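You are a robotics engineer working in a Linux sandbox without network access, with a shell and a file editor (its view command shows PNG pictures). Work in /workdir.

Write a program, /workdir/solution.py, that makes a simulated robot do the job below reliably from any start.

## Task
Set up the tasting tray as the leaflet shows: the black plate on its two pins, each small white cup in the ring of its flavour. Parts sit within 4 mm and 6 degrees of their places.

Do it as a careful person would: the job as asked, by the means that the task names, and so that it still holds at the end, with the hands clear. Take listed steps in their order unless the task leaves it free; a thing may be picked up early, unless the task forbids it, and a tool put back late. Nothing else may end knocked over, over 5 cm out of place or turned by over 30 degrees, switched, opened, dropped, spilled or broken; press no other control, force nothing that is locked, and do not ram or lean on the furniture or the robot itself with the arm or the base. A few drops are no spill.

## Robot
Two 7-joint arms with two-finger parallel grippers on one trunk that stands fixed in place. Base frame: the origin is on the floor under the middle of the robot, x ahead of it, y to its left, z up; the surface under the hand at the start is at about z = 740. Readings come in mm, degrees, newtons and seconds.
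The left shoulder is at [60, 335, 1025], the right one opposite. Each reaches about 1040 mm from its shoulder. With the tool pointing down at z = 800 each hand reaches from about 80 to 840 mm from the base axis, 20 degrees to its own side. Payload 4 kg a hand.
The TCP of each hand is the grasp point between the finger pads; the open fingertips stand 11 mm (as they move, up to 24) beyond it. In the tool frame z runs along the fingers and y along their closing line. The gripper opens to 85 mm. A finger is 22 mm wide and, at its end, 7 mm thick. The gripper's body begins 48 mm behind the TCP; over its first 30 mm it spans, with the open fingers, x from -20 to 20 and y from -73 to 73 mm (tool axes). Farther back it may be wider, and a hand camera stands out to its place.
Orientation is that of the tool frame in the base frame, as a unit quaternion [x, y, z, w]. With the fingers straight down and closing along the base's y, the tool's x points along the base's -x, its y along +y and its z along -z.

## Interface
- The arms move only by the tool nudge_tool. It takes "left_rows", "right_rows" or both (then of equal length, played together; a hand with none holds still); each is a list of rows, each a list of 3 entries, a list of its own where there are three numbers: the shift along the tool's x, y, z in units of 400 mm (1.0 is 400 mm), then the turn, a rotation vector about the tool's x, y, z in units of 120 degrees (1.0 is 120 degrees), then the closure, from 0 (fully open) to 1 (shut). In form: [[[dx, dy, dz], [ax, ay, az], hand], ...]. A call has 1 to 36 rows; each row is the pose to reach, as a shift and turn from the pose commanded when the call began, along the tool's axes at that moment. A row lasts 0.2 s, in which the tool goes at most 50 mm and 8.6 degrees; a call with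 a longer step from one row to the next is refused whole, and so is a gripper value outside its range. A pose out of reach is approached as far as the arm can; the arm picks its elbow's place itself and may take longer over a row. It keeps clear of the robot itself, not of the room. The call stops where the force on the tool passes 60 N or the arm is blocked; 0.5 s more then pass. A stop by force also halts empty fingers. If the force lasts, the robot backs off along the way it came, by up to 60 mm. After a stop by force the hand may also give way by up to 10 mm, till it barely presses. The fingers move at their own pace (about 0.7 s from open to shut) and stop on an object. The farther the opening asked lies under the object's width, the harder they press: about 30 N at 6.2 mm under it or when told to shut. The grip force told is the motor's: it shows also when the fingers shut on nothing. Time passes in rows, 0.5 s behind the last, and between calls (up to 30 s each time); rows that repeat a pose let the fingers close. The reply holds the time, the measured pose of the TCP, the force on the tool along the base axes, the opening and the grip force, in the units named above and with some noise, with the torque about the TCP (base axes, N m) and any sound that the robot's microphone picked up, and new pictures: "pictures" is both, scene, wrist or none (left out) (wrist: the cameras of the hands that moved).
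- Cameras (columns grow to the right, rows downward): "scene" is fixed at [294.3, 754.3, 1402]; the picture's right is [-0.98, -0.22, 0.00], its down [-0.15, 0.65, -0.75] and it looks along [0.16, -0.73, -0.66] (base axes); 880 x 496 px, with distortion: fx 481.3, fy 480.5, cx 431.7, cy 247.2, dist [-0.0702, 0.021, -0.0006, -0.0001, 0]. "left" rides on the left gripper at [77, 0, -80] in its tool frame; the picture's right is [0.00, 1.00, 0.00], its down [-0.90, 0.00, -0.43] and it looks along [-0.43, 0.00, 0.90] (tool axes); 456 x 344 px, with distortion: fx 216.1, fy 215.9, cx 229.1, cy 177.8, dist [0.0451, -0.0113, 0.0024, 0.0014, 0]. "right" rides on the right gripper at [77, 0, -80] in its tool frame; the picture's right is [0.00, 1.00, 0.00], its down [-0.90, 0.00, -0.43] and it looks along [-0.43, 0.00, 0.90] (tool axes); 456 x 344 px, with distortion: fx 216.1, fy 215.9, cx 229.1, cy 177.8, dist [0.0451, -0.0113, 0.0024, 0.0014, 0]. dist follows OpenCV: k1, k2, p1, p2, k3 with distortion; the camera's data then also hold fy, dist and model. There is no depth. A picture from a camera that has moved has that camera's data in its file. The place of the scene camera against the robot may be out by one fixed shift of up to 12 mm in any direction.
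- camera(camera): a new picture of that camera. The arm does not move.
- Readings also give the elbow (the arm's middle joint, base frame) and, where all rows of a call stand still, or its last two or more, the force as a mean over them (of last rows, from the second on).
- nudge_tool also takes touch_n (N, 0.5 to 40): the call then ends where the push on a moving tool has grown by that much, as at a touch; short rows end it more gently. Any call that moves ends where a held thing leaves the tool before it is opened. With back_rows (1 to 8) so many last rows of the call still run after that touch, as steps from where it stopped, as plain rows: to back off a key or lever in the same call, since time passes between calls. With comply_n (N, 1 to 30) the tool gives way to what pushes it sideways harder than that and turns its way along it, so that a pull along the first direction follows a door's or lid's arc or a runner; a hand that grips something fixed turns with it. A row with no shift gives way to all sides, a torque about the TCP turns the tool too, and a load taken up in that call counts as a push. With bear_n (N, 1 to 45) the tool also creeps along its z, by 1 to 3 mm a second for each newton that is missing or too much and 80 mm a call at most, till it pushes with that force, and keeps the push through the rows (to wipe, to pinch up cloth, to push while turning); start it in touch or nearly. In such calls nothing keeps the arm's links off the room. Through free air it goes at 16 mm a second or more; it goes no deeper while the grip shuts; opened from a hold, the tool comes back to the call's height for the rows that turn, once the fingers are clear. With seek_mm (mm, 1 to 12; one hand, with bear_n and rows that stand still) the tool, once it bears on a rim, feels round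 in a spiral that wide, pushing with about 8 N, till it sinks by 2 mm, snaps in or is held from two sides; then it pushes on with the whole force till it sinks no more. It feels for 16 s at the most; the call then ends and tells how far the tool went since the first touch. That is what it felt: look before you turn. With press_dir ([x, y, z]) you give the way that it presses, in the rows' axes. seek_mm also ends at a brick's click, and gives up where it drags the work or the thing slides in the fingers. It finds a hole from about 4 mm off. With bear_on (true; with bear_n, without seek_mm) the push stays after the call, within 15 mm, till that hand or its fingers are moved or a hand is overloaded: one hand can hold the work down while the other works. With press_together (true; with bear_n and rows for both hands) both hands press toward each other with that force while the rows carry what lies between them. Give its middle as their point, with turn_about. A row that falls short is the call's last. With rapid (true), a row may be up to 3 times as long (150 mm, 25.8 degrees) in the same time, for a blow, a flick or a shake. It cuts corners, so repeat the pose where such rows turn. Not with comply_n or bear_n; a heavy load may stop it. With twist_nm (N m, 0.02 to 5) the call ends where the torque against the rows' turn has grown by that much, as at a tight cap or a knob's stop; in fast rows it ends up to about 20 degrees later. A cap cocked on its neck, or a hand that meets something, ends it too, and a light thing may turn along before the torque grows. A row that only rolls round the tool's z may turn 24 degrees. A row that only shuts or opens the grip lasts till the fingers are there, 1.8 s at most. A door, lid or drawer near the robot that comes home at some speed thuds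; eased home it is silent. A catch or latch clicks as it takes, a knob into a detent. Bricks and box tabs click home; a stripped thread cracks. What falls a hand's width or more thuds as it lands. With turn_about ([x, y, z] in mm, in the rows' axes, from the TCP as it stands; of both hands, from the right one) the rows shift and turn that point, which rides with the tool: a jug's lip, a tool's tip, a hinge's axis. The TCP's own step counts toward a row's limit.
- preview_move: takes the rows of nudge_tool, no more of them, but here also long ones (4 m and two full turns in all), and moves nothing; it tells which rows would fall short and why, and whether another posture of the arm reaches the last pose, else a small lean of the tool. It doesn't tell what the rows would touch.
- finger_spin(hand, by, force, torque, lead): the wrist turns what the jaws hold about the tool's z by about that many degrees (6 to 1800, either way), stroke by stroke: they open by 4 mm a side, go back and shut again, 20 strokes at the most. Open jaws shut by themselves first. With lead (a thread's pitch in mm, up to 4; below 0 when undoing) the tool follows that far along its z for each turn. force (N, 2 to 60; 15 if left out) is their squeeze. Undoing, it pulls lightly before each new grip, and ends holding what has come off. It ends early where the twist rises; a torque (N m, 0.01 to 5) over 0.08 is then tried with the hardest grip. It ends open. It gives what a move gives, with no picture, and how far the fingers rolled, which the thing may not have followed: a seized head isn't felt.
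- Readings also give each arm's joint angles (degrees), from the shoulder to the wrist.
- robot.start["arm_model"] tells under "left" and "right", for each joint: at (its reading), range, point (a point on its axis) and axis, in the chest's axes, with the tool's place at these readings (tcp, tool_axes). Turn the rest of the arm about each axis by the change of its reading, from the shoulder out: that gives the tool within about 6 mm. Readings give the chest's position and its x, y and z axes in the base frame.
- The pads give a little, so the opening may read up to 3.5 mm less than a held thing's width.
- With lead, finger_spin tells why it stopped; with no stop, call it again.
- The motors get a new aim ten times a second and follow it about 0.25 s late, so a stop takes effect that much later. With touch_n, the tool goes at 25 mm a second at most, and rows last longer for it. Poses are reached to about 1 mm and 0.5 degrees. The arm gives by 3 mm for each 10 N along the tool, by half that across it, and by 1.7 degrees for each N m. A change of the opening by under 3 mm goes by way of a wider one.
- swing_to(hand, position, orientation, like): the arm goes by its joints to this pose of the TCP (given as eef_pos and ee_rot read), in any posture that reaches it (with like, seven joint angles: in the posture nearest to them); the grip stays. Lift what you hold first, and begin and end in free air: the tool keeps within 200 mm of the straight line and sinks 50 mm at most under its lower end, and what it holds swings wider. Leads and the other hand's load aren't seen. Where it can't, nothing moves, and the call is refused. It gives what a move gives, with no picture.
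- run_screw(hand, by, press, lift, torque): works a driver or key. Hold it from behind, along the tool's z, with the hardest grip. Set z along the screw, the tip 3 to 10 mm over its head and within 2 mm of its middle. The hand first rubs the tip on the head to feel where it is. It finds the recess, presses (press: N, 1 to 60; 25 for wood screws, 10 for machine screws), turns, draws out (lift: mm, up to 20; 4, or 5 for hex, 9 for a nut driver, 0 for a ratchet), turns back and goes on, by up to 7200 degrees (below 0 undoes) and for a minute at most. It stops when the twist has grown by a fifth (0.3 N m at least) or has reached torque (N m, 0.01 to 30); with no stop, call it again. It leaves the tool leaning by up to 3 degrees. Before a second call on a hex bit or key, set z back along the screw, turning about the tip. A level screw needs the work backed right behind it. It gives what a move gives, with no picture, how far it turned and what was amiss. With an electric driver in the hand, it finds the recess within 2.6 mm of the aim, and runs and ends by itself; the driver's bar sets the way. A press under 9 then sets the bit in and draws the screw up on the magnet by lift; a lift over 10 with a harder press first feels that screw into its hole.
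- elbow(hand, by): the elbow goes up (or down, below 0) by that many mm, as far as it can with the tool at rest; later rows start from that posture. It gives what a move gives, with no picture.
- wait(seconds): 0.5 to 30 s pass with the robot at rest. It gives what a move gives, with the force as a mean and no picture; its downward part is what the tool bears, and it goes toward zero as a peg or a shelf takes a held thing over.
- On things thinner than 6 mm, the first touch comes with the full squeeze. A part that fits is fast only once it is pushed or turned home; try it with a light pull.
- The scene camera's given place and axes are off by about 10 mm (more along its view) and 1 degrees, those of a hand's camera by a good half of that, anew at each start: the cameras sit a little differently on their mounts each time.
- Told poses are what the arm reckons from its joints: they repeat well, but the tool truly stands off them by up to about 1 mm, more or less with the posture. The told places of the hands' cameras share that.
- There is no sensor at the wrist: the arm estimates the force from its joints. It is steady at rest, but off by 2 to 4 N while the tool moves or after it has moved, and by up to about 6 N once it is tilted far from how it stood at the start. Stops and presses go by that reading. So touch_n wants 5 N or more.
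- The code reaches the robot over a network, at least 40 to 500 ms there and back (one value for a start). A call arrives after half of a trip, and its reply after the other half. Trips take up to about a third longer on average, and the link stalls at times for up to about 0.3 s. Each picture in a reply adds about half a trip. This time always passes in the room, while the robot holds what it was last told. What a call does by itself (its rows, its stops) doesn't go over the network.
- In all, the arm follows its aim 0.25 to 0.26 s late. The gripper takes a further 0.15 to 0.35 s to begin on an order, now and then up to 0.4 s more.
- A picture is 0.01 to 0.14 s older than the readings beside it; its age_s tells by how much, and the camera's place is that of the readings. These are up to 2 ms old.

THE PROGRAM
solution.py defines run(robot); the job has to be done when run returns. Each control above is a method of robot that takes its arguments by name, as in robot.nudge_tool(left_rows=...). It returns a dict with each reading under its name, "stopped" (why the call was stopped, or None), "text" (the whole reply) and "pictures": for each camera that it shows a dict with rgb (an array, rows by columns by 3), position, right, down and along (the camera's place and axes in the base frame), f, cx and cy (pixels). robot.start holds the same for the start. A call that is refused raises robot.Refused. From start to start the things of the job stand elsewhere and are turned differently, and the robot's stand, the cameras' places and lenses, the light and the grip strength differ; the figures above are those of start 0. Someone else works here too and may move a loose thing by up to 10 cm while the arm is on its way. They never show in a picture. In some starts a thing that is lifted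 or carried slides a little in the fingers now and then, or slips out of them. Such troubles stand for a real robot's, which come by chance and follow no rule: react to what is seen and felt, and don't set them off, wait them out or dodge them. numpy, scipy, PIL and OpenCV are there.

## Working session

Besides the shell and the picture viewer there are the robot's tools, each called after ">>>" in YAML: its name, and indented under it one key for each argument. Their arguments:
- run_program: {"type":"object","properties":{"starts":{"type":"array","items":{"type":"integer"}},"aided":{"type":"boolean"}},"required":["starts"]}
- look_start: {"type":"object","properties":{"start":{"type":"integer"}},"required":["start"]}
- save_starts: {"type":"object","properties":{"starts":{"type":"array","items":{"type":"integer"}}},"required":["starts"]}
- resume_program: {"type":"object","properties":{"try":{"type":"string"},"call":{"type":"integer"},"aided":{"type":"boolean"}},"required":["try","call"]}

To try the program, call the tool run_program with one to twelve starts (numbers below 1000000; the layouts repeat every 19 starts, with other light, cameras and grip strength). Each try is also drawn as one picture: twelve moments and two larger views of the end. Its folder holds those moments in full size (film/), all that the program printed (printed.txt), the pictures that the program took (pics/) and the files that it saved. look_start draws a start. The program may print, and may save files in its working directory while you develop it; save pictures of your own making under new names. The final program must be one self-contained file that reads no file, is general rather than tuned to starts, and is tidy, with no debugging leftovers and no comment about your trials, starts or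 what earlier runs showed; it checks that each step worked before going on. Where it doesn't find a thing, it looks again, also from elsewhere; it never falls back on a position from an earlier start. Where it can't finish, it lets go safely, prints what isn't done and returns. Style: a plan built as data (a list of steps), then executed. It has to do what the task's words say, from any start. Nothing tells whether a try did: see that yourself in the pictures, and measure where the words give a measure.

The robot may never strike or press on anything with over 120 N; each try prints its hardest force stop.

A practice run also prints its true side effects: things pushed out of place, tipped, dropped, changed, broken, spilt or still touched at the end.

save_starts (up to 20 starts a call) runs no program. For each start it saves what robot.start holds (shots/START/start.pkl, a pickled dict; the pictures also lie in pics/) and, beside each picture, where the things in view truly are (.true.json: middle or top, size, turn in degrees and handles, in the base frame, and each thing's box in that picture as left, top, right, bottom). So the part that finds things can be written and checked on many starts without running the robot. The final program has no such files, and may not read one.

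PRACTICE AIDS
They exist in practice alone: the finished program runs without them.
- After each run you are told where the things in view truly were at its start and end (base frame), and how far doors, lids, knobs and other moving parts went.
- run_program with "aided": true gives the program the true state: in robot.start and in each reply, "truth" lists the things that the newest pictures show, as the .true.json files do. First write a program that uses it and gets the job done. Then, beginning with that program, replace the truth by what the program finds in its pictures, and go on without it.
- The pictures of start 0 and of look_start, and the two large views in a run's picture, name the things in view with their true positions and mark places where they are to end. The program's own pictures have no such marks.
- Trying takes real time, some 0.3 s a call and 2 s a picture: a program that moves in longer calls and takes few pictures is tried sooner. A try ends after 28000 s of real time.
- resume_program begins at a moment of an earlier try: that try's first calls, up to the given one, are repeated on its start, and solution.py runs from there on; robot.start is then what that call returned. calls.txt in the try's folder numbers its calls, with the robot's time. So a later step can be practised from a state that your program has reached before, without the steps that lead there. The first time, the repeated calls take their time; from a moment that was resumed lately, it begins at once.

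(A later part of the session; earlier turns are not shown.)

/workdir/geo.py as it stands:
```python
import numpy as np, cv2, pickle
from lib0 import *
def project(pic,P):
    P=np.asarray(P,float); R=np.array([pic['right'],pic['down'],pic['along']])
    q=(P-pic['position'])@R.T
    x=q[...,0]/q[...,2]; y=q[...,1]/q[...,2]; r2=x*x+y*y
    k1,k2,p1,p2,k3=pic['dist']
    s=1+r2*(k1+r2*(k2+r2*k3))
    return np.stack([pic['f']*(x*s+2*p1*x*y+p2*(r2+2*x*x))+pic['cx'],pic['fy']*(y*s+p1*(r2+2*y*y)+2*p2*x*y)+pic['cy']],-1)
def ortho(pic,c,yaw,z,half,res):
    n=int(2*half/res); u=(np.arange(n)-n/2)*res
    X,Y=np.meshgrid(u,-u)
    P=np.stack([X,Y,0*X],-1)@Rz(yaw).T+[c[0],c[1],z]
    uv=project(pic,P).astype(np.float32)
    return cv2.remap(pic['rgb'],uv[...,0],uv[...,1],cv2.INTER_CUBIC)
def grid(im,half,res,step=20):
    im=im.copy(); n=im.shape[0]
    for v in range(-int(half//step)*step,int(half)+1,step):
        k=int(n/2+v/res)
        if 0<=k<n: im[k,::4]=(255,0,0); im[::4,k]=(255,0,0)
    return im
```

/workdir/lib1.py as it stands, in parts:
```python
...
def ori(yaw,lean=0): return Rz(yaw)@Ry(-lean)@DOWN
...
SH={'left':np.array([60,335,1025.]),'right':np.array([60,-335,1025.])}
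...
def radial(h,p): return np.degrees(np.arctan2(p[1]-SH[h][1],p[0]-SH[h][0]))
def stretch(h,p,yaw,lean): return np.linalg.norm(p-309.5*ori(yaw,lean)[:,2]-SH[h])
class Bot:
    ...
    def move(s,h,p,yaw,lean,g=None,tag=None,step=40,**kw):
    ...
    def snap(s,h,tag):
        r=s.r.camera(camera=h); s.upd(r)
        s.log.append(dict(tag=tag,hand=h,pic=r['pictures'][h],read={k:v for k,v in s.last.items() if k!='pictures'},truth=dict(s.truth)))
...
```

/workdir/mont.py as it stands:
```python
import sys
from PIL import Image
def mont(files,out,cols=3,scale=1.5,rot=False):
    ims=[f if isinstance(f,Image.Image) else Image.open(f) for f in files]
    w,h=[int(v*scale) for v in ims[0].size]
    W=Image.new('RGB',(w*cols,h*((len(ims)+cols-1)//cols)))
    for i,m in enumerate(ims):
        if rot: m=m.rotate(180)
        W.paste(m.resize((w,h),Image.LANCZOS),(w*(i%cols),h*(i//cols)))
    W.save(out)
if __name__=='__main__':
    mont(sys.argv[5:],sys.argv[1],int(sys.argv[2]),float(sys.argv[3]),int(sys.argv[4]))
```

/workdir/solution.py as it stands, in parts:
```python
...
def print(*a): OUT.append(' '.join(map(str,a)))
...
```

```bash
cd /workdir && sed -n '/^def run/,$p' runs/004_start0/solution.py; cat lib0.py | head -30; ls runs/004_start0 runs/004_start0/film; python3 -c "
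import json;d=json.load(open('shots/0/pics/000_scene.true.json'));print(json.dumps(d)[:2500])"
```

```text
def run(robot):
    b=Bot(robot)
    try: go(b,robot)
    finally: pickle.dump(b.log,open('log.pkl','wb'))
def go(b,robot):
    for h in SH:
        try:
            b.last=robot.swing_to(hand=h,position=PARK[h],orientation=list(Rot.from_matrix(ori(180,-12)).as_quat()),like=[0,20,0,85,0,65,0])
            print(h,b.last[h+'_joint angles'],b.last[h+'_eef_pos'],b.last['time'])
        except robot.Refused as e: print('refused',e)
    for h,y in(('right',-170),('left',350)):
        for x in (420,640): b.move(h,[x,y,1080],180,-12,tag='over')
        if h=='right': b.move(h,PARK[h],180,-12)
    h='left'
    for rho,lean in((180,-25),(270,0),(345,-10),(90,-15),(15,5)):
        b.look(h,b.T('board')['centre'][:2]+[760],235,rho,lean,'board')
    for rho,lean in((15,5),(90,-15),(270,0),(180,-25)):
        b.look(h,b.T('plate')['centre'][:2]+[746],235,rho,lean,'plate')
    t=b.T('plate'); p=np.array(t['centre'][:2]+[774.]); r=radial(h,p)+180
    yaw=r+(t['yaw']+90-r+90)%180-90; lean=0
    while stretch(h,p+[0,0,100],yaw,lean)>720 and lean>-25: lean-=5
    b.move(h,p+[0,0,70],yaw,lean,g=.35,tag='platehover')
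    p[:2]=b.T('plate')['centre'][:2]; b.move(h,p+[0,0,70],yaw,lean)
    b.move(h,p,yaw,lean,tag='platedown',step=20)
    b.grip(h,0)
    b.move(h,p+[0,0,100],yaw,lean,tag='plateheld',step=20)
    t2=b.T('board'); q=np.array(t2['centre'][:2]+[874.]); r=radial(h,q)+180
    y2=r+wrap(yaw+t2['yaw']-b.T('plate')['yaw']-r)
    b.move(h,q+Rz(y2)[:,0]*25,y2,lean,tag='plateover',step=30)
    b.move(h,q+[0,0,-35],y2,lean,tag='plateover2',step=20)
    b.move(h,q+[0,0,-66],y2,lean,tag='plateon',step=4,touch_n=7)
    print(b.T('plate'),b.T('board'))
    b.grip(h,55)
    b.move(h,q+[0,0,30],y2,lean,tag='tray')
    print(b.T('plate'),b.T('board'))
    b.move(h,PARK[h],180,-12,g=0)
    h='right'
    for rho,lean in((180,-25),(270,-10),(90,-10)):
        b.look(h,b.T('board')['centre'][:2]+[784],235,rho,lean,'tray')
    for k,(u,v) in(('choc',(-50,50)),('straw',(50,50)),('green',(-50,-50)),('mango',(50,-50))):
        p=np.array(b.T(k)['centre'][:2]+[790.]); t=b.T('plate'); q=np.array(t['centre'][:2]+[808.])+Rz(t['yaw'])@[u,v,0]
        h2=min(SH,key=lambda h:max(np.linalg.norm(p-SH[h]),np.linalg.norm(q-SH[h])))
        if h2!=h: b.move(h,PARK[h],180,-12); h=h2
        lean=-15
        while max(stretch(h,w+[0,0,110],radial(h,w)+180,lean) for w in(p,q))>715 and lean>-40: lean-=5
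        yaw=radial(h,p)+180; y2=radial(h,q)+180
        b.move(h,p+[0,0,110],yaw,lean,g=0,tag='cuphover')
        p[:2]=b.T(k)['centre'][:2]; b.move(h,p+[0,0,70],yaw,lean,g=.1)
        b.move(h,p,yaw,lean,tag='cupdown',step=20)
        b.grip(h,53)
        b.move(h,p+[0,0,120],yaw,lean,tag='cupheld',step=25)
        b.move(h,q+[0,0,102],y2,lean,step=30)
        b.move(h,q+[0,0,40],y2,lean,tag='cupover',step=25)
        b.move(h,q+[0,0,-6],y2,lean,tag='cupin',step=5,touch_n=6)
        print(b.T(k),q)
        b.grip(h,70)
        b.move(h,q+[0,0,102],y2,lean,step=30)
    b.look(h,b.T('board')['centre'][:2]+[784],260,180,-20,'end')
import numpy as np, pickle
from scipy.spatial.transform import Rotation as Rot
DOWN=np.diag([-1.,1,-1])
def Rz(a): return Rot.from_euler('z',a,degrees=True).as_matrix()
def Ry(a): return Rot.from_euler('y',a,degrees=True).as_matrix()
def ori(yaw,pitch=0): return Rz(yaw)@Ry(-pitch)@DOWN
CAM=np.array([77.,0,-80])
class Bot:
    def __init__(s,robot):
        s.r=robot; s.last=robot.start; s.g={'left':0,'right':0}; s.n=0
    def pose(s,h): return np.array(s.last[h+'_eef_pos']),Rot.from_quat(s.last[h+'_ee_rot']).as_matrix()
    def move(s,h,p,R,g=None,pics=None,step=35,**kw):
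        p0,R0=s.pose(h)
        if g is not None: s.g[h]=g
        d=R0.T@(np.array(p)-p0); a=Rot.from_matrix(R0.T@R).as_rotvec(degrees=True)
        n=int(max(1,np.ceil(np.linalg.norm(d)/step),np.ceil(np.linalg.norm(a)/7.5)))
        rows=[[list(d*k/n/400),list(a*k/n/120),s.g[h]] for k in range(1,n+1)]
        rows+=[rows[-1]]
        if pics: kw['pictures']=pics
        s.last=s.r.nudge_tool(**{h+'_rows':rows},**kw)
        print(h,np.round(p,1),'->',s.last[h+'_eef_pos'],s.last['stopped'],s.last[h+'_joint angles'],s.last[h+'_wrist_force'],s.last[h+'_opening'],s.last[h+'_grasp_force'],s.last['time'])
        if pics:
            pickle.dump(s.last,open(f'shot{s.n:02d}.pkl','wb')); s.n+=1
        return s.last
    def look(s,h,target,dist,yaw,pitch):
        R=ori(yaw,pitch); al=R@np.array([-.4307,0,.9025])
        c=np.array(target)-dist*al
        return s.move(h,c-R@CAM,R,pics='wrist')
runs/004_start0:
calls.txt
film
film.png
log.pkl
pics
printed.txt
solution.py

runs/004_start0/film:
00_0s.png
01_19s.png
02_32s.png
03_54s.png
04_74s.png
05_92s.png
06_104s.png
07_126s.png
08_151s.png
09_182s.png
10_205s.png
11_230s.png
{"time_s": 0.0, "things": [{"name": "wooden tasting board", "centre": [419.0, 30.0, 767.0], "size": [200.0, 200.0, 54.0], "yaw": -14.0, "tilt": 0, "foot_top_z": [740.0, 794.0], "box": [393, 200, 520, 290]}, {"name": "black ring plate", "centre": [525.0, 356.0, 761.0], "size": [194.0, 194.0, 42.0], "yaw": 97.0, "tilt": 0, "foot_top_z": [740.0, 782.0], "box": [273, 311, 420, 427]}, {"name": "small white chocolate cup", "centre": [524.0, -156.0, 779.0], "size": [57.0, 57.0, 79.0], "yaw": -102.0, "tilt": 0, "foot_top_z": [740.0, 819.0], "box": [418, 156, 443, 190]}, {"name": "small white strawberry cup", "centre": [355.0, -205.0, 780.0], "size": [57.0, 57.0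, 81.0], "yaw": 114.0, "tilt": 0, "foot_top_z": [740.0, 821.0], "box": [495, 154, 519, 190]}, {"name": "small white green tea cup", "centre": [631.0, -157.0, 781.0], "size": [57.0, 57.0, 82.0], "yaw": 115.0, "tilt": 0, "foot_top_z": [740.0, 822.0], "box": [374, 148, 398, 183]}, {"name": "small white mango cup", "centre": [658.0, 27.0, 782.0], "size": [57.0, 57.0, 84.0], "yaw": 74.0, "tilt": 0, "foot_top_z": [740.0, 824.0], "box": [332, 191, 360, 230]}, {"name": "leaflet", "centre": [824.0, 44.0, 873.0], "size": [420.0, 193.0, 265.0], "yaw": -89.0, "tilt": 0, "foot_top_z": [740.0, 1005.0], "box": [145, 58, 350, 295]}]}
```

View /workdir/start0/pics/000_scene.png

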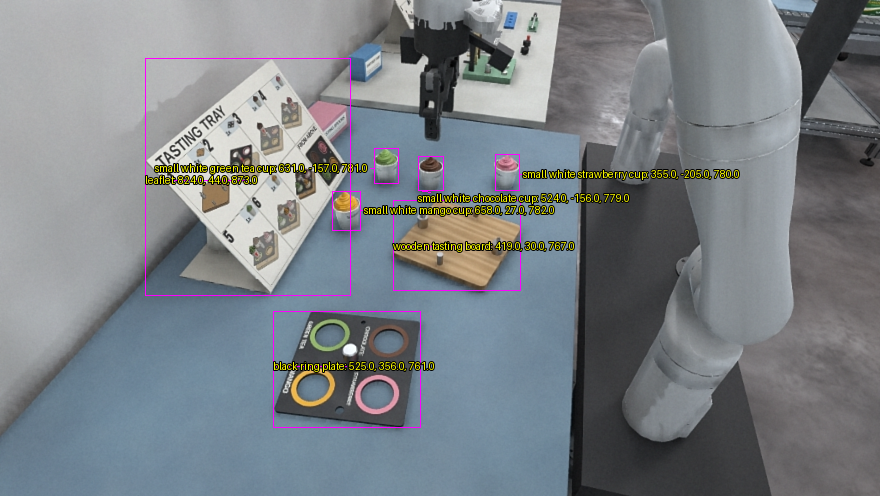

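```bash
cd /workdir && python3 -c "
import pickle
from PIL import Image
from mont import mont
L=pickle.load(open('runs/004_start0/log.pkl','rb'))
print([(i,l['tag'],l['hand']) for i,l in enumerate(L)])
mont([Image.fromarray(l['pic']['rgb']) for l in L[:20]],'pics/m.png',4,1.0)
"; python3 - <<'E'
import json,glob
for s in range(19):
    T={}
    for f in glob.glob(f'/workdir/shots/{s}/pics/*.true.json'):
        for t in json.load(open(f))['things']: T[t['name']]=t
    print(s,' | '.join('%s %d,%d,%d'%(n.replace('small white ','')[:5],t['centre'][0],t['centre'][1],t['yaw']) if 'cup' not in n else '%s %d,%d'%(n.replace('small white ','')[:2],t['centre'][0],t['centre'][1]) for n,t in sorted(T.items())))
E
```

```text
[(0, 'over', 'right'), (1, 'over', 'right'), (2, 'over', 'left'), (3, 'over', 'left'), (4, 'board', 'left'), (5, 'board', 'left'), (6, 'board', 'left'), (7, 'board', 'left'), (8, 'board', 'left'), (9, 'plate', 'left'), (10, 'plate', 'left'), (11, 'plate', 'left'), (12, 'plate', 'left'), (13, 'platehover', 'left'), (14, 'platedown', 'left'), (15, 'plateheld', 'left'), (16, 'plateover', 'left'), (17, 'plateover2', 'left'), (18, 'plateon', 'left'), (19, 'tray', 'left'), (20, 'tray', 'right'), (21, 'tray', 'right'), (22, 'tray', 'right'), (23, 'cuphover', 'right'), (24, 'cupdown', 'right'), (25, 'cupheld', 'right'), (26, 'cupover', 'right'), (27, 'cupin', 'right'), (28, 'cuphover', 'right'), (29, 'cupdown', 'right'), (30, 'cupheld', 'right'), (31, 'cupover', 'right'), (32, 'cupin', 'right'), (33, 'cuphover', 'right'), (34, 'cupdown', 'right'), (35, 'cupheld', 'right'), (36, 'cupover', 'right'), (37, 'cupin', 'right'), (38, 'cuphover', 'left'), (39, 'cupdown', 'left'), (40, 'cupheld', 'left'), (41, 'cupover', 'left'), (42, 'cupin', 'left'), (43, 'end', 'left')]
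0 black 525,356,97 | leafl 824,44,-89 | ch 524,-156 | gr 631,-157 | ma 658,27 | st 355,-205 | woode 419,30,-14
1 black 610,473,-8 | ch 481,116 | gr 623,-296 | ma 788,-119 | st 724,-246 | woode 684,129,-115
2 black 651,521,-2 | ch 752,-187 | gr 769,39 | ma 768,236 | st 592,10 | woode 546,241,-11
3 black 536,292,56 | leafl 823,128,-89 | ch 752,-217 | gr 510,-301 | ma 658,-55 | st 318,-156 | woode 430,11,84
4 black 818,386,57 | ch 604,-379 | gr 754,-217 | ma 536,-170 | st 781,-363 | woode 680,81,-128
5 black 576,538,168 | leafl 810,109,-106 | ch 500,-296 | gr 509,-77 | ma 610,-24 | st 325,-133 | woode 496,172,-86
6 black 519,531,-128 | leafl 836,122,-83 | ch 493,-14 | gr 355,-94 | ma 534,-134 | st 700,-220 | spoon 870,-260,-96 | woode 583,168,-92
7 black 562,427,-79 | ch 642,-214 | gr 702,134 | ma 716,-92 | st 584,-67 | woode 464,126,85
8 black 568,506,129 | leafl 854,235,-93 | ch 448,40 | gr 595,-16 | ma 425,-80 | st 395,261 | woode 581,225,108
9 black 533,529,-46 | ch 781,-76 | gr 736,179 | ma 566,71 | st 425,1 | woode 461,255,4
10 black 483,392,-138 | leafl 907,54,-92 | ch 514,-99 | gr 692,-381 | ma 650,-239 | st 439,-202 | woode 610,114,-100
11 black 511,357,-71 | ch 470,-29 | gr 402,-249 | ma 747,-263 | st 563,-145 | woode 667,64,-89
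12 black 594,614,3 | leafl 855,190,-89 | ch 525,-22 | gr 552,61 | ma 365,318 | st 376,64 | woode 570,222,85
13 black 445,334,-177 | leafl 864,116,-90 | ch 407,-128 | gr 678,-44 | ma 404,-264 | st 583,-118 | woode 414,58,175
14 black 447,572,12 | leafl 855,322,-89 | ch 410,-89 | gr 736,-151 | ma 717,-27 | st 602,48 | woode 553,270,143
15 black 553,385,-85 | ch 646,-100 | gr 640,96 | ma 680,185 | st 515,-137 | spoon 870,-310,-96 | woode 453,70,-175
16 black 715,531,-16 | ch 606,19 | gr 747,-230 | ma 372,0 | st 574,-121 | woode 578,211,128
17 black 464,455,-70 | ch 603,-3 | gr 570,-110 | ma 366,99 | st 641,-238 | woode 550,160,-90
18 black 719,443,32 | ch 491,-33 | gr 728,-154 | ma 643,-66 | st 607,-209 | woode 590,144,-10
```

View /workdir/pics/m.png

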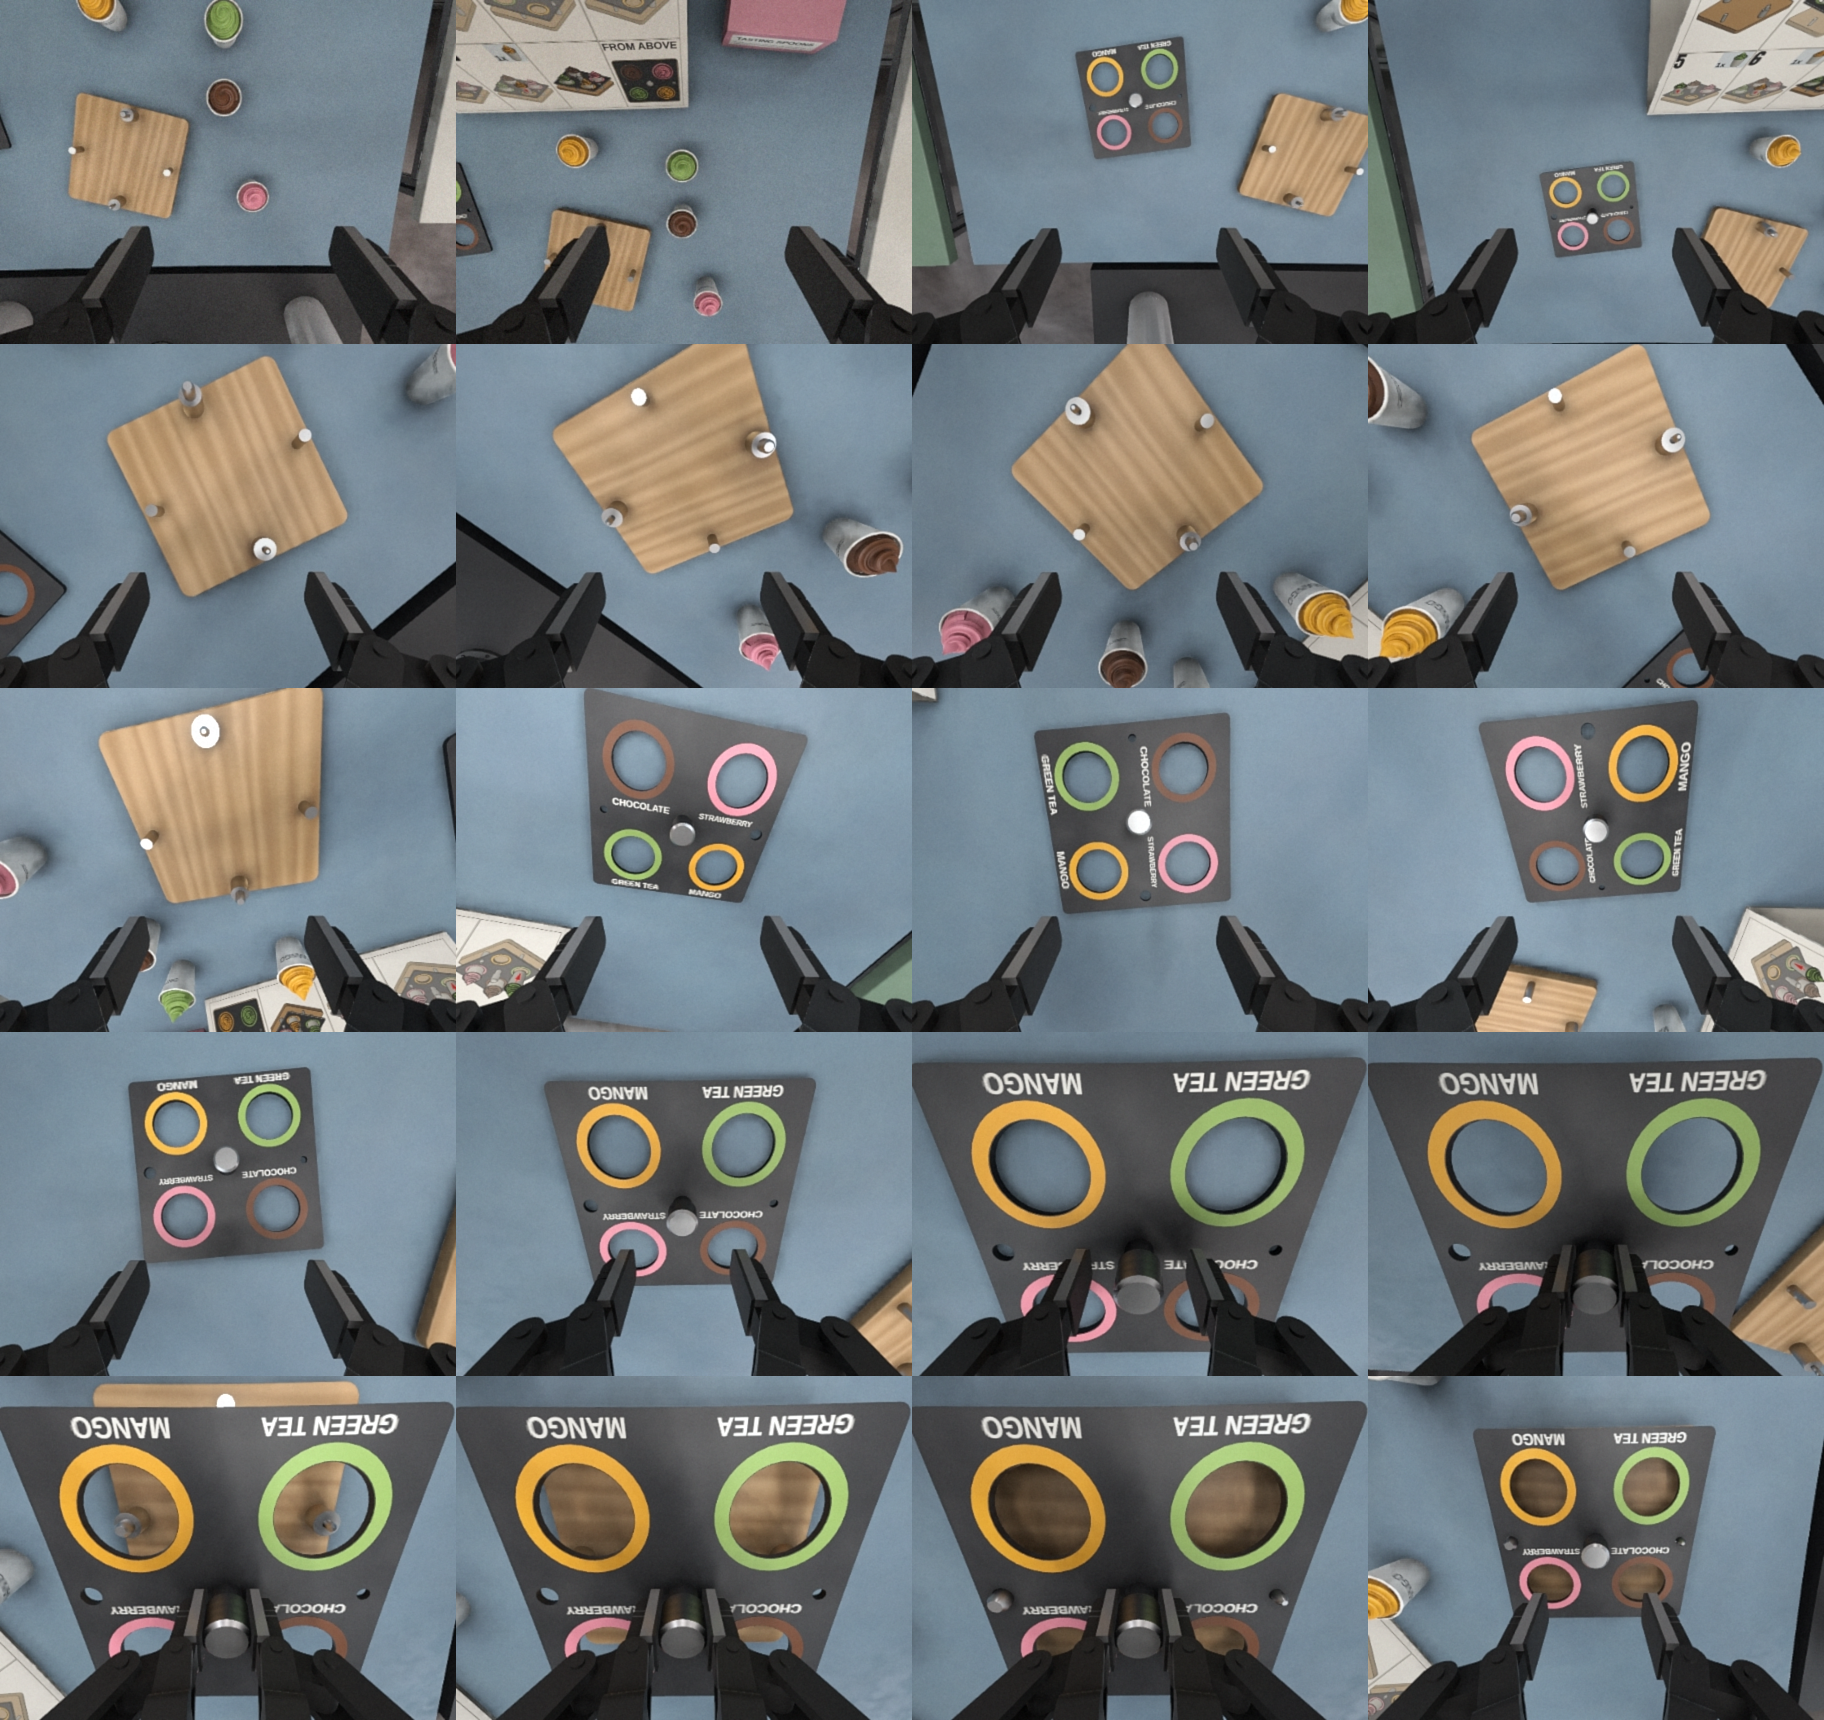

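```bash
cd /workdir && for d in runs/008_* runs/009_start1 runs/009_start18; do echo $d; grep -h '^[GK]' $d/out.txt | cut -c1-420; done; grep -h '^G' runs/007_start1/out.txt runs/007_start4/out.txt 2>/dev/null| cut -c1-300; ls runs/005_start1 runs/007_start1
```

```text
runs/008_start13
G shut 0.0/21(1.8)
G A53 53.5/14>53.5/2(2.0) 53.2/0>53.2/0(2.3)L 53.2/0>53.2/0(1.2) 53.2/0>53.2/0(1.2) 53.2/0>53.2/0(1.3) 53.2/0>53.2/0(1.2)
G B51 49.6/19>51.1/0(1.2) 51.1/0>51.1/0(1.3) 51.1/0>51.1/0(1.2) 51.6/0>51.6/1(1.2) 51.6/0>51.6/0(1.3) 51.6/0>51.6/0(1.2)
G Cmv52 52.4/0>52.4/0(1.3) 52.4/0>52.4/0(1.3) 52.4/0>52.4/0(1.3) 52.4/0>52.4/0(1.3) 52.4/0>52.4/0(1.4) 52.4/0>52.4/0(1.3)
G D55-51 51.6/0>51.6/0(1.4) 58.8/2>51.1/1(1.9) 65.2/1>51.1/1(1.4) 58.0/2>51.1/0(1.4) 51.1/0>51.1/1(1.5) 51.1/1>51.1/0(1.2)
G Efar52 52.4/0>52.4/0(1.5) 52.4/0>52.4/0(1.4) 52.4/0>52.4/0(1.4) 52.4/0>52.4/0(1.4) 52.4/0>52.4/0(1.4) 52.4/0>52.4/0(1.7)
G Fnear52 52.4/0>52.4/0(1.8) 52.4/0>52.4/0(1.1) 52.0/0>52.0/0(1.1) 52.0/0>52.0/0(1.0) 51.6/0>51.6/0(1.2) 51.6/0>51.6/0(1.7)
G knob 23 23.6/1>23.6/1(1.4) 23.6/2>23.6/2(1.3) 23.6/3>23.6/3(1.2) 23.6/2>23.6/2(1.2) 23.6/3>23.6/3(1.3) 23.6/2>23.6/3(1.2)
G knob 22 23.6/5>23.6/5(1.2) 23.6/11>23.6/5(1.2) 23.6/5>23.6/5(2.0) 23.6/5>23.6/5(2.0) 23.6/6>23.6/6(1.9) 23.6/5>23.6/5(1.9)
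G knob 21 23.6/8>23.6/8(1.2) 23.6/8>23.6/8(1.2) 23.6/9>23.6/7(1.2) 23.6/8>23.6/8(1.3) 23.6/8>23.6/8(1.2) 23.6/8>23.6/7(1.2)
G knob 19 23.6/13>23.6/13(1.2) 23.6/13>23.6/13(1.4) 23.6/13>23.6/13(1.2) 23.6/13>23.6/13(1.9) 23.6/13>23.6/13(1.2) 23.6/13>23.6/13(1.5)
runs/008_start18
G shut 0.0/20(1.8)
G A53 52.8/16>54.1/3(1.2) 53.6/1>53.6/2(1.2) 50.4/17>56.4/0(1.2) 53.6/2>53.6/1(1.2) 49.9/15>55.6/0(1.3) 53.3/1>53.3/2(1.2)
G B51 52.5/2>52.0/3(2.4)L 52.0/3>52.0/2(1.1) 52.0/2>52.0/2(1.1) 52.0/2>52.0/2(1.1) 52.0/3>52.0/3(1.1) 52.0/2>52.0/2(1.1)
G Cmv52 52.5/2>52.5/2(1.3) 49.1/17>54.3/0(1.3) 49.1/16>54.3/0(1.3) 49.1/16>63.7/0(1.3) 52.5/1>52.5/1(1.3) 49.1/15>52.5/1(1.4)
G D55-51 48.9/18>53.3/1(1.7) 64.7/0>52.0/2(1.7) 48.9/17>52.0/2(1.3) 50.7/13>52.0/6(1.4) 52.8/3>54.1/1(2.5)L 51.5/4>54.1/0(1.2)
G Efar52 52.8/1>52.8/0(1.3) 52.5/1>52.5/1(1.3) 52.5/0>52.5/0(1.3) 52.8/1>52.8/0(2.2)L 52.0/2>52.5/1(1.4) 52.5/1>52.5/1(1.4)
G Fnear52 52.5/1>52.8/2(2.4)L 52.8/0>52.8/1(1.7) 52.5/1>52.5/1(1.9) 52.8/1>52.8/1(0.9) 52.8/2>52.5/1(1.7) 52.5/0>52.8/1(1.1)
G knob 23 23.7/1>23.7/0(1.2) 23.7/3>23.7/3(1.2) 23.7/3>23.7/2(1.2) 23.7/2>23.7/2(1.2) 23.7/2>23.7/2(1.2) 23.7/3>23.7/3(1.2)
G knob 22 23.7/4>23.7/5(1.2) 23.7/5>23.7/6(1.2) 23.7/5>23.7/5(1.1) 23.7/5>23.7/5(1.2) 23.7/4>23.7/5(1.3) 23.7/4>23.7/5(1.2)
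G knob 21 23.7/10>23.7/10(1.2) 23.7/10>23.7/10(1.4) 23.7/10>23.7/10(1.4) 23.7/10>23.7/10(1.4) 23.7/10>23.7/10(1.2) 23.7/10>23.7/10(1.1)
G knob 19 23.7/17>23.7/17(1.4) 23.7/18>23.7/17(1.1) 23.7/15>23.7/15(1.9) 23.7/17>23.7/17(1.2) 23.7/17>23.7/17(1.4) 23.7/17>23.7/17(1.4)
runs/009_start1
G shut 0.0/28(1.7)
G choc 51.5 54.1/8>54.1/8(2.3) 54.1/9(1.3) 54.1/9(1.4) 54.1/10(1.3) 54.1/9(1.3)
G straw 50 51.5/6>51.5/7(2.4) 50.7/17(1.5) 49.9/0(1.3) 49.9/0(1.3) 49.9/0(1.3)
G green 49 51.5/10>51.5/10(2.7) 51.2/7(2.2) 49.7/26(1.5) 49.7/0(1.5) 49.7/0(1.3)
G mango 48 49.9/10>49.9/11(2.6) 50.4/9(2.1) 50.4/9(2.0) 50.4/9(1.9) 49.9/10(1.9)
K shut 0.0/25(1.8)
K 22.9:23.7/4(1.3) 22.7:23.7/4(1.3) 22.5:23.7/7(2.0) 22.3:23.7/10(1.5) 22.1:23.7/9(1.6) 21.9:23.7/10(1.7) 21.7:23.7/10(1.4) 21.5:23.7/10(1.5) 21.2:23.7/13(1.5) 20.9:23.7/13(1.8) 20.6:23.7/17(1.9) 19:23.7/21(2.0) 0:23.7/35(1.6)
runs/009_start18
G shut 0.0/20(1.8)
G choc 51.5 54.3/12>54.3/12(1.5) 54.3/12(1.3) 54.3/11(1.4) 54.3/12(1.4) 54.3/11(1.3)
G straw 50 52.0/11>52.5/8(1.4) 52.5/10(1.1) 52.5/9(1.8) 52.5/8(1.9) 52.8/8(1.9)
G green 49 51.2/8>51.2/8(2.2) 51.2/8(1.9) 51.2/8(1.8) 51.2/7(2.1) 51.2/8(1.8)
G mango 48 51.2/9>51.2/10(2.0) 51.2/10(2.2) 50.7/9(1.9) 50.7/10(1.9) 50.4/10(1.4)
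K shut 0.0/15(2.0)
K 22.9:23.7/3(1.2) 22.7:23.7/2(1.0) 22.5:23.7/5(2.0) 22.3:23.7/7(1.4) 22.1:23.7/8(1.4) 21.9:23.7/5(1.1) 21.7:23.7/7(1.1) 21.5:23.7/8(1.2) 21.2:23.7/10(1.3) 20.9:23.7/10(1.6) 20.6:23.7/12(1.8) 19:23.7/17(1.4) 0:23.7/26(1.2)
G shut 0.0/28.2 0.0/27.9 (2.1)
G choc 54.6 | 55.6/3.2 55.6/2.9 55.6/3.7 (1.6) | lifted 29.0 55.6 3.3 rel 140
G straw 51.0 | 48.1/22.6 51.2/0.1 51.2/0.1 (1.8) | lifted 0.0 51.2 0.0 rel 37
G green 52.0 | 52.5/13.9 52.5/0.0 52.5/0.0 (1.6) | lifted 0.0 52.5 0.1 rel 172
G mango 55.0 | 55.6/0.8 55.6/1.0 55.6/0.7 (1.7) | lifted 0.0 55.6 0.6 rel 172
G shut 0.0/34.7 0.0/35.0 (1.8)
G choc 54.6 | 54.0/29.2 55.2/0.0 55.2/0.1 (1.4) | lifted 0.0 55.2 0.2 rel 129
G straw 55.0 | 55.2/1.0 55.2/1.1 55.2/1.0 (1.4) | lifted 29.0 55.2 0.3 rel 159
G green 54.2 | 54.8/1.0 54.8/1.3 54.8/1.5 (1.3) | lifted 29.0 54.8 1.5 rel 150
G mango 53.0 | 48.5/20.9 53.2/0.1 53.2/0.1 (1.6) | lifted 0.0 53.2 0.0 rel 173
runs/005_start1:
calls.txt
film
film.png
log.pkl
out.txt
pics
printed.txt
solution.py

runs/007_start1:
calls.txt
film
film.png
log.pkl
out.txt
pics
printed.txt
solution.py
```

```bash
cd /workdir && { cat lib1.py; cat <<'E'
OUT=[]
def print(*a): OUT.append(' '.join(map(str,a)))
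PARK={'left':[500,520,1050],'right':[500,-450,1050]}
def run(robot):
    b=Bot(robot)
    try: go(b,robot)
    finally: open('out.txt','w').write('\n'.join(OUT)); pickle.dump(b.log,open('log.pkl','wb'))
def go(b,robot):
    for h in SH:
        b.last=robot.swing_to(hand=h,position=PARK[h],orientation=list(Rot.from_matrix(ori(180,-12)).as_quat()),like=[0,20,0,85,0,65,0])
    def G(ops):
        t=b.last['time']
        b.g[h]=1-ops[-1]/85.3
        r=b.last=robot.nudge_tool(**{h+'_rows':[[[0,0,0],[0,0,0],1-o/85.3] for i,o in enumerate(ops)]})
        return '%.1f:%.1f/%.1f(%.1f)'%(ops[-1],r[h+'_opening'],r[h+'_grasp_force'],r['time']-t)+('L' if r['stopped'] else '')
    def at(k,z):
        p=np.array(b.T(k)['centre'][:2]+[z]); yaw=radial(h,p)+180; lean=-15 if stretch(h,p,yaw,0)>450 else 0
        b.move(h,p+[0,0,130],yaw,lean,g=0,tag='cuphigh')
        b.move(h,p+[0,0,60],yaw,lean,g=.1,tag='cuphover')
        p[:2]=b.T(k)['centre'][:2]; b.move(h,p+[0,0,60],yaw,lean,g=.1)
        b.move(h,p,yaw,lean,step=20)
        return p,yaw,lean
    h='right'; print('G shut',G([0])); G([85])
    for x in (460,640): b.move(h,[x,-130,1080],180,-12,tag='over')
    for k in ('choc','straw','green','mango'):
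        p,yaw,lean=at(k,790.)
        G([64]); b.snap(h,'before'); a=56; s=[G([a])]
        for i in range(6):
            n=b.last[h+'_opening']-.85
            if n>a-.15 or b.last[h+'_grasp_force']>3.5: break
            a=n; s.append(G([64,a]))
        b.move(h,p+[0,0,100],yaw,lean,step=20,tag='cupheld'); t=b.T(k); s.append('up %d t%d'%(t['foot_top_z'][0]-740,t['tilt']))
        b.move(h,p+[-80,0,100],yaw+50,lean,step=25)
        b.move(h,p+[0,0,100],yaw,lean,step=25,tag='cupheld'); t=b.T(k); s.append('back %d t%d %.1f/%.1f'%(t['foot_top_z'][0]-740,t['tilt'],b.last[h+'_opening'],b.last[h+'_grasp_force']))
        b.move(h,p+[0,0,-1],yaw,lean,step=15)
        G([64]); print('G',k,*s)
        b.snap(h,'after')
        G([80]); b.move(h,p+[0,0,130],yaw,lean)
E
} > solution.py
```

```text
(no output)
```

>>> run_program:
  starts: [1,4,13,18]
  aided: true

```text
start 1: the program ran to its end; ended at 159 s after 101 calls; force stops 0; side effects: none; picture: runs/010_start1/film.png
truly, at the start (base frame, mm): wooden tasting board middle [684.0, 129.0, 767.0], turned -115.0 degrees; black ring plate middle [610.0, 473.0, 761.0], turned -8.0 degrees; small white chocolate cup middle [481.0, 116.0, 779.0], turned -93.0 degrees; small white strawberry cup middle [724.0, -246.0, 780.0], turned -29.0 degrees; small white green tea cup middle [623.0, -296.0, 781.0], turned -169.0 degrees; small white mango cup middle [788.0, -119.0, 782.0], turned -151.0 degrees
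truly, at the end (base frame, mm): wooden tasting board middle [684.0, 129.0, 767.0], turned -115.0 degrees; black ring plate middle [610.0, 473.0, 761.0], turned -8.0 degrees; small white chocolate cup middle [482.0, 117.0, 779.0], turned -93.0 degrees; small white strawberry cup middle [727.0, -270.0, 766.0], turned -11.0 degrees; small white green tea cup middle [542.0, -298.0, 781.0], turned -117.0 degrees; small white mango cup middle [788.0, -119.0, 782.0], turned -153.0 degrees; spoon carton middle [970.0, -310.0, 770.0], turned -96.0 degrees; leaflet middle [965.0, 134.0, 873.0], turned -89.0 degrees

start 4: the program ran to its end; ended at 141 s after 102 calls; force stops 0; side effects: none; picture: runs/010_start4/film.png
truly, at the start (base frame, mm): wooden tasting board middle [680.0, 81.0, 767.0], turned -128.0 degrees; black ring plate middle [818.0, 386.0, 761.0], turned 57.0 degrees; small white chocolate cup middle [604.0, -379.0, 779.0], turned -134.0 degrees; small white strawberry cup middle [781.0, -363.0, 780.0], turned -161.0 degrees; small white green tea cup middle [754.0, -217.0, 781.0], turned 40.0 degrees; small white mango cup middle [536.0, -170.0, 782.0], turned -154.0 degrees
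truly, at the end (base frame, mm): wooden tasting board middle [680.0, 81.0, 767.0], turned -128.0 degrees; black ring plate middle [818.0, 386.0, 761.0], turned 57.0 degrees; small white chocolate cup middle [604.0, -380.0, 779.0], turned -135.0 degrees; small white strawberry cup middle [784.0, -364.0, 780.0], turned -155.0 degrees; small white green tea cup middle [756.0, -217.0, 781.0], turned 39.0 degrees; small white mango cup middle [538.0, -169.0, 782.0], turned -152.0 degrees

start 13: the program ran to its end; ended at 139 s after 100 calls; force stops 0; side effects: none; picture: runs/010_start13/film.png
truly, at the start (base frame, mm): wooden tasting board middle [414.0, 58.0, 767.0], turned 175.0 degrees; black ring plate middle [445.0, 334.0, 761.0], turned -177.0 degrees; small white chocolate cup middle [407.0, -128.0, 779.0], turned 52.0 degrees; small white strawberry cup middle [583.0, -118.0, 780.0], turned -154.0 degrees; small white green tea cup middle [678.0, -44.0, 781.0], turned 36.0 degrees; small white mango cup middle [404.0, -264.0, 782.0], turned -138.0 degrees; leaflet middle [864.0, 116.0, 873.0], turned -90.0 degrees
truly, at the end (base frame, mm): wooden tasting board middle [414.0, 58.0, 767.0], turned 175.0 degrees; black ring plate middle [445.0, 334.0, 761.0], turned -177.0 degrees; small white chocolate cup middle [407.0, -129.0, 779.0], turned 55.0 degrees; small white strawberry cup middle [582.0, -119.0, 780.0], turned -153.0 degrees; small white green tea cup middle [678.0, -43.0, 781.0], turned 35.0 degrees; small white mango cup middle [413.0, -311.0, 765.0], turned -163.0 degrees

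start 18: the program ran to its end; ended at 130 s after 99 calls; force stops 0; side effects: none; picture: runs/010_start18/film.png
truly, at the start (base frame, mm): wooden tasting board middle [590.0, 144.0, 767.0], turned -10.0 degrees; black ring plate middle [719.0, 443.0, 761.0], turned 32.0 degrees; small white chocolate cup middle [491.0, -33.0, 779.0], turned -64.0 degrees; small white strawberry cup middle [607.0, -209.0, 780.0], turned -170.0 degrees; small white green tea cup middle [728.0, -154.0, 781.0], turned -17.0 degrees; small white mango cup middle [643.0, -66.0, 782.0], turned -79.0 degrees
truly, at the end (base frame, mm): wooden tasting board middle [590.0, 144.0, 767.0], turned -10.0 degrees; black ring plate middle [719.0, 443.0, 761.0], turned 32.0 degrees; small white chocolate cup middle [489.0, -34.0, 779.0], turned -65.0 degrees; small white strawberry cup middle [607.0, -209.0, 780.0], turned -170.0 degrees; small white green tea cup middle [728.0, -155.0, 781.0], turned -16.0 degrees; small white mango cup middle [643.0, -66.0, 782.0], turned -79.0 degrees; leaflet middle [901.0, 1.0, 873.0], turned -91.0 degrees; spoon carton middle [970.0, -310.0, 770.0], turned -96.0 degrees
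```

```bash
cd /workdir && python3 rimw.py 010; grep -h -B1 -A1 'left the tool\|MOVED.* [0-9][0-9]$' runs/010_start1/out.txt runs/010_start13/out.txt | cut -c1-230 | head -30
```

```text
runs/010_start1 G shut 0.0:0.0/28.2(1.7)
   choc 56.0:55.9/0.7(1.5) 55.0:55.6/1.6(1.9) 54.8:55.6/3.3(1.9) up 99 t1 back 99 t1 55.6/2.8 dent -0.1
   straw 56.0:56.4/0.2(1.6) 55.5:55.6/0.6(2.0) 54.8:55.1/2.1(1.7) 54.2:54.9/2.2(1.9) 54.0:54.3/2.5(2.4) 53.4:54.3/3.3(1.9) up 0 t0 back 0 t0 54.1/0.2 dent 1.0
   green 56.0:56.4/0.0(1.5) 55.5:55.6/0.5(2.1) 54.8:54.9/0.7(1.9) 54.0:54.3/1.8(2.0) 53.4:54.1/2.6(1.7) 53.2:54.1/3.3(1.9) up 99 t0 back 0 t0 52.8/0.0 dent 25.6
   mango 56.0:56.4/0.1(1.7) 55.5:55.6/0.6(1.7) 54.8:54.9/1.4(2.1) 54.0:54.3/1.6(2.2) 53.4:53.6/3.1(1.9) 52.8:53.6/4.2(1.9) up 99 t1 back 100 t0 53.6/3.7 dent 0.1
runs/010_start13 G shut 0.0:0.0/22.1(2.7)
   choc 56.0:56.4/0.1(1.2) 55.5:55.9/1.2(1.6) 55.0:55.9/2.1(1.8) up 99 t1 back 96 t0 55.6/1.4 dent 0.1
   straw 56.0:56.4/0.0(1.4) 55.5:55.6/0.5(1.8) 54.8:55.2/1.7(1.9) 54.4:54.8/1.3(1.8) 53.9:54.8/1.8(1.8) up 99 t0 back 99 t0 54.8/1.9 dent -0.0
   green 56.0:56.4/0.1(1.4) 55.5:55.6/0.3(1.6) 54.8:55.2/0.4(1.9) 54.4:54.8/1.7(1.8) 53.9:54.4/1.6(1.6) 53.5:54.4/2.0(1.8) up 99 t0 back 99 t0 54.4/2.2 dent -0.0
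   mango 56.0:55.9/0.4(1.4) 55.0:55.6/0.6(1.8) 54.8:55.2/0.7(1.8) 54.4:54.8/1.7(1.7) 53.9:54.4/1.6(1.8) 53.5:54.4/2.1(2.0) up -19 t81 back -19 t81 53.5/0.0 dent 15.1
runs/010_start18 G shut 0.0:0.0/19.6(1.8)
   choc 56.0:56.4/0.1(1.2) 55.5:55.6/0.3(1.8) 54.8:55.1/2.0(1.7) 54.2:52.8/20.6(1.8) up 0 t0 back 0 t0 54.1/0.1 dent 2.6
   straw 56.0:56.4/0.2(1.3) 55.5:55.6/0.8(1.7) 54.8:55.1/1.6(1.6) 54.2:54.9/1.5(1.8) 54.0:54.9/1.8(1.7) up 98 t0 back 99 t0 54.9/2.1 dent 0.1
   green 56.0:56.4/0.4(1.1) 55.5:55.6/0.9(1.7) 54.8:55.1/0.7(1.8) 54.2:54.9/1.6(1.8) 54.0:54.9/2.1(1.7) up 98 t0 back 98 t0 54.9/1.8 dent 0.1
   mango 56.0:56.4/0.0(1.3) 55.5:55.6/0.3(1.6) 54.8:55.1/1.1(1.7) 54.2:54.9/1.8(1.8) 54.0:54.9/2.2(1.8) up 99 t0 back 99 t0 54.9/1.2 dent 0.5
runs/010_start4 G shut 0.0:0.0/34.7(1.8)
   choc 56.0:56.0/0.4(1.4) 55.1:55.5/2.5(1.8) 54.6:55.5/2.6(1.6) up 100 t0 back 100 t0 55.5/2.4 dent -0.0
   straw 56.0:56.5/0.1(1.4) 55.6:55.5/0.5(1.7) 54.6:55.2/1.3(1.8) 54.4:54.8/2.5(1.8) 53.9:54.5/3.2(1.8) 53.6:53.5/4.4(1.8) up 0 t0 back 0 t0 53.5/0.1 dent -0.0
   green 56.0:56.5/0.0(1.4) 55.6:55.5/1.0(1.6) 54.6:54.8/1.3(1.8) 53.9:54.5/2.5(1.8) 53.6:54.0/2.1(1.8) 53.1:54.0/3.0(1.8) up 99 t0 back 100 t0 54.0/3.1 dent -0.2
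   mango 56.0:56.5/0.0(1.6) 55.6:55.5/0.4(2.0) 54.6:54.8/1.1(2.1) 53.9:54.5/1.3(1.8) 53.6:54.0/2.7(1.8) 53.1:53.5/2.8(1.8) 52.6:53.5/3.5(2.1) up 100 t1 back 93 t2 53.5/3.0 dent 0.2
   MOVED small white strawberry cup [724.0, -246.0, 780.0] [726.0, -257.0, 780.0] -29.0 -30.0 0
cupheld right [ 724. -246.  890.] 188 -15 err [ 1.   0.7 -0.5] stopped in row 6 (right hand): the held thing left the tool; the commanded pose is now the measured one [] [1.2, 47.0, -12.3, 67.5, 12.0, 51.7, -7.4] [0.9, 2.4, 0.2] 5
None right [ 644. -246.  890.] 238 -15 err [0.5 0.2 0.6] None [] [-16.4, 44.5, -33.5, 79.6, 14.6, 51.8, 42.7] [-0.2, 2.8, 0.8] 54.1 0.0 80.6
cupheld right [ 724. -246.  890.] 188 -15 err [-0.4  0.2 -1.4] None [] [1.2, 46.7, -11.7, 68.1, 10.8, 51.1, -6.2] [-0.4, 1.9, 0.8] 54.1 0.2 83.0
   MOVED small white strawberry cup [726.0, -257.0, 780.0] [729.0, -246.0, 784.0] -30.0 -26.0 38
None right [ 724. -246.  789.] 188 -15 err [ 2.5 -0.9 10. ] None [] [2.4, 53.2, -9.3, 72.7, 11.9, 39.5, -8.0] [-0.1, -1.7, 12.5] 55.6 12.7 86.2
G straw 56.0:56.4/0.2(1.6) 55.5:55.6/0.6(2.0) 54.8:55.1/2.1(1.7) 54.2:54.9/2.2(1.9) 54.0:54.3/2.5(2.4) 53.4:54.3/3.3(1.9) up 0 t0 back 0 t0 54.1/0.2
   MOVED small white strawberry cup [729.0, -248.0, 782.0] [727.0, -270.0, 766.0] -26.0 -11.0 81
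None right [ 724. -246.  920.] 188 -15 err [-0.7  0.3 -9.5] None [] [1.7, 45.7, -11.1, 65.6, 9.9, 55.0, -5.5] [-0.4, 2.4, -0.8] 79.6 0.0 91.8
--
None right [ 543. -296.  890.] 234 -15 err [-0.2 -0.1 -0.5] None ['heard: thud'] [-28.5, 33.5, -36.2, 102.0, 11.2, 40.8, 45.0] [1.5, 1.8, 0.3] 52.8 0.1 115.5
cupheld right [ 623. -296.  890.] 184 -15 err [-79.2  -0.1  -1.2] stopped in row 2 (right hand): the held thing left the tool; the commanded pose is now the measured one [] [-28.2, 33.6, -35.9, 101.9, 11.1, 40.7, 44.5] [0.4, 2.2, 
None right [ 623. -296.  789.] 184 -15 err [-0.5 -0.4 -0.1] None [] [0.2, 43.1, -4.5, 98.5, 6.8, 23.4, -4.9] [0.8, 1.5, -0.7] 52.8 0.0 119.5
--
   MOVED small white mango cup [787.0, -119.0, 882.0] [788.0, -119.0, 782.0] -152.0 -153.0 0
None right [ 788. -119.  789.] 197 -15 err [ 0.5 -0.2  0.1] stopped in row 8 (right hand): the held thing left the tool; the commanded pose is now the measured one [] [13.5, 66.3, -7.8, 44.1, 8.6, 55.2, -3.3] [-0.1, 3.4, -1.5] 53.
G mango 56.0:56.4/0.1(1.7) 55.5:55.6/0.6(1.7) 54.8:54.9/1.4(2.1) 54.0:54.3/1.6(2.2) 53.4:53.6/3.1(1.9) 52.8:53.6/4.2(1.9) up 99 t1 back 100 t0 53.6/3.7
--
   MOVED small white strawberry cup [583.0, -118.0, 879.0] [582.0, -119.0, 780.0] -154.0 -153.0 0
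None right [ 583. -118.  789.] 203 -15 err [-0.7 -0.2  0.3] stopped in row 8 (right hand): the held thing left the tool; the commanded pose is now the measured one [] [15.6, 43.5, -10.0, 98.1, 16.9, 24.7, -14.1] [1.5, 0.5, 1.6] 54
G straw 56.0:56.4/0.0(1.4) 55.5:55.6/0.5(1.8) 54.8:55.2/1.7(1.9) 54.4:54.8/1.3(1.8) 53.9:54.8/1.8(1.8) up 99 t0 back 99 t0 54.8/1.9
--
None right [ 404. -264.  790.] 192 0 err [-0.3 -0.5 -0.2] None [] [4.2, 31.8, -8.9, 123.7, 11.7, 25.4, -10.7] [0.0, 0.2, 1.1] 77.2 0.1 115.0
   MOVED small white mango cup [404.0, -264.0, 782.0] [410.0, -295.0, 766.0] -138.0 -164.0 81
cupheld right [ 404. -264.  890.] 192 0 err [ 0.4  0.3 -0.5] None [] [-0.3, 19.1, -13.7, 117.1, 6.2, 44.5, -5.5] [-1.2, -0.3, -1.2] 53.5 0.0 128.5
None right [ 324. -264.  890.] 242 0 err [79.9  0.2 -1. ] stopped in row 1 (right hand): the held thing left the tool; the commanded pose is now the measured one [] [-0.2, 19.2, -13.6, 117.1, 6.1, 44.6, -5.5] [-0.6, -1.2, 0.2] 53.
cupheld right [ 404. -264.  890.] 192 0 err [ 0.2 -0.3  0.2] None [] [-0.3, 19.0, -13.7, 117.0, 6.1, 44.8, -5.4] [-0.9, 0.7, 0.0] 53.5 0.0 130.6
--
G mango 56.0:55.9/0.4(1.4) 55.0:55.6/0.6(1.8) 54.8:55.2/0.7(1.8) 54.4:54.8/1.7(1.7) 53.9:54.4/1.6(1.8) 53.5:54.4/2.1(2.0) up -19 t81 back -19 t81 53.5/0.0
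   MOVED small white mango cup [410.0, -295.0, 764.0] [412.0, -304.0, 764.0] -164.0 -164.0 82
```

```bash
cd /workdir && python3 - <<'E'
s=open('solution.py').read()
s=s.replace("-.85","-.68").replace("n>a-.15 or b.last[h+'_grasp_force']>3.5","n>a-.15")
s=s.replace("        b.move(h,p+[0,0,100],yaw,lean,step=20,tag='cupheld')","        for i in range(2): b.last=robot.wait(seconds=.5); s.append('w%.1f/%.1f'%(b.last[h+'_opening'],b.last[h+'_grasp_force']))\n        b.move(h,p+[0,0,100],yaw,lean,step=20,tag='cupheld')")
s=s.replace("a=56;","a=55.5;").replace("        b.move(h,p+[0,0,-1],yaw,lean,step=15)","        if t['foot_top_z'][0]<780: print('G',k,*s); b.snap(h,'after'); continue\n        b.move(h,p+[0,0,-1],yaw,lean,step=15)")
open('solution.py','w').write(s)
E
```

```text
(no output)
```

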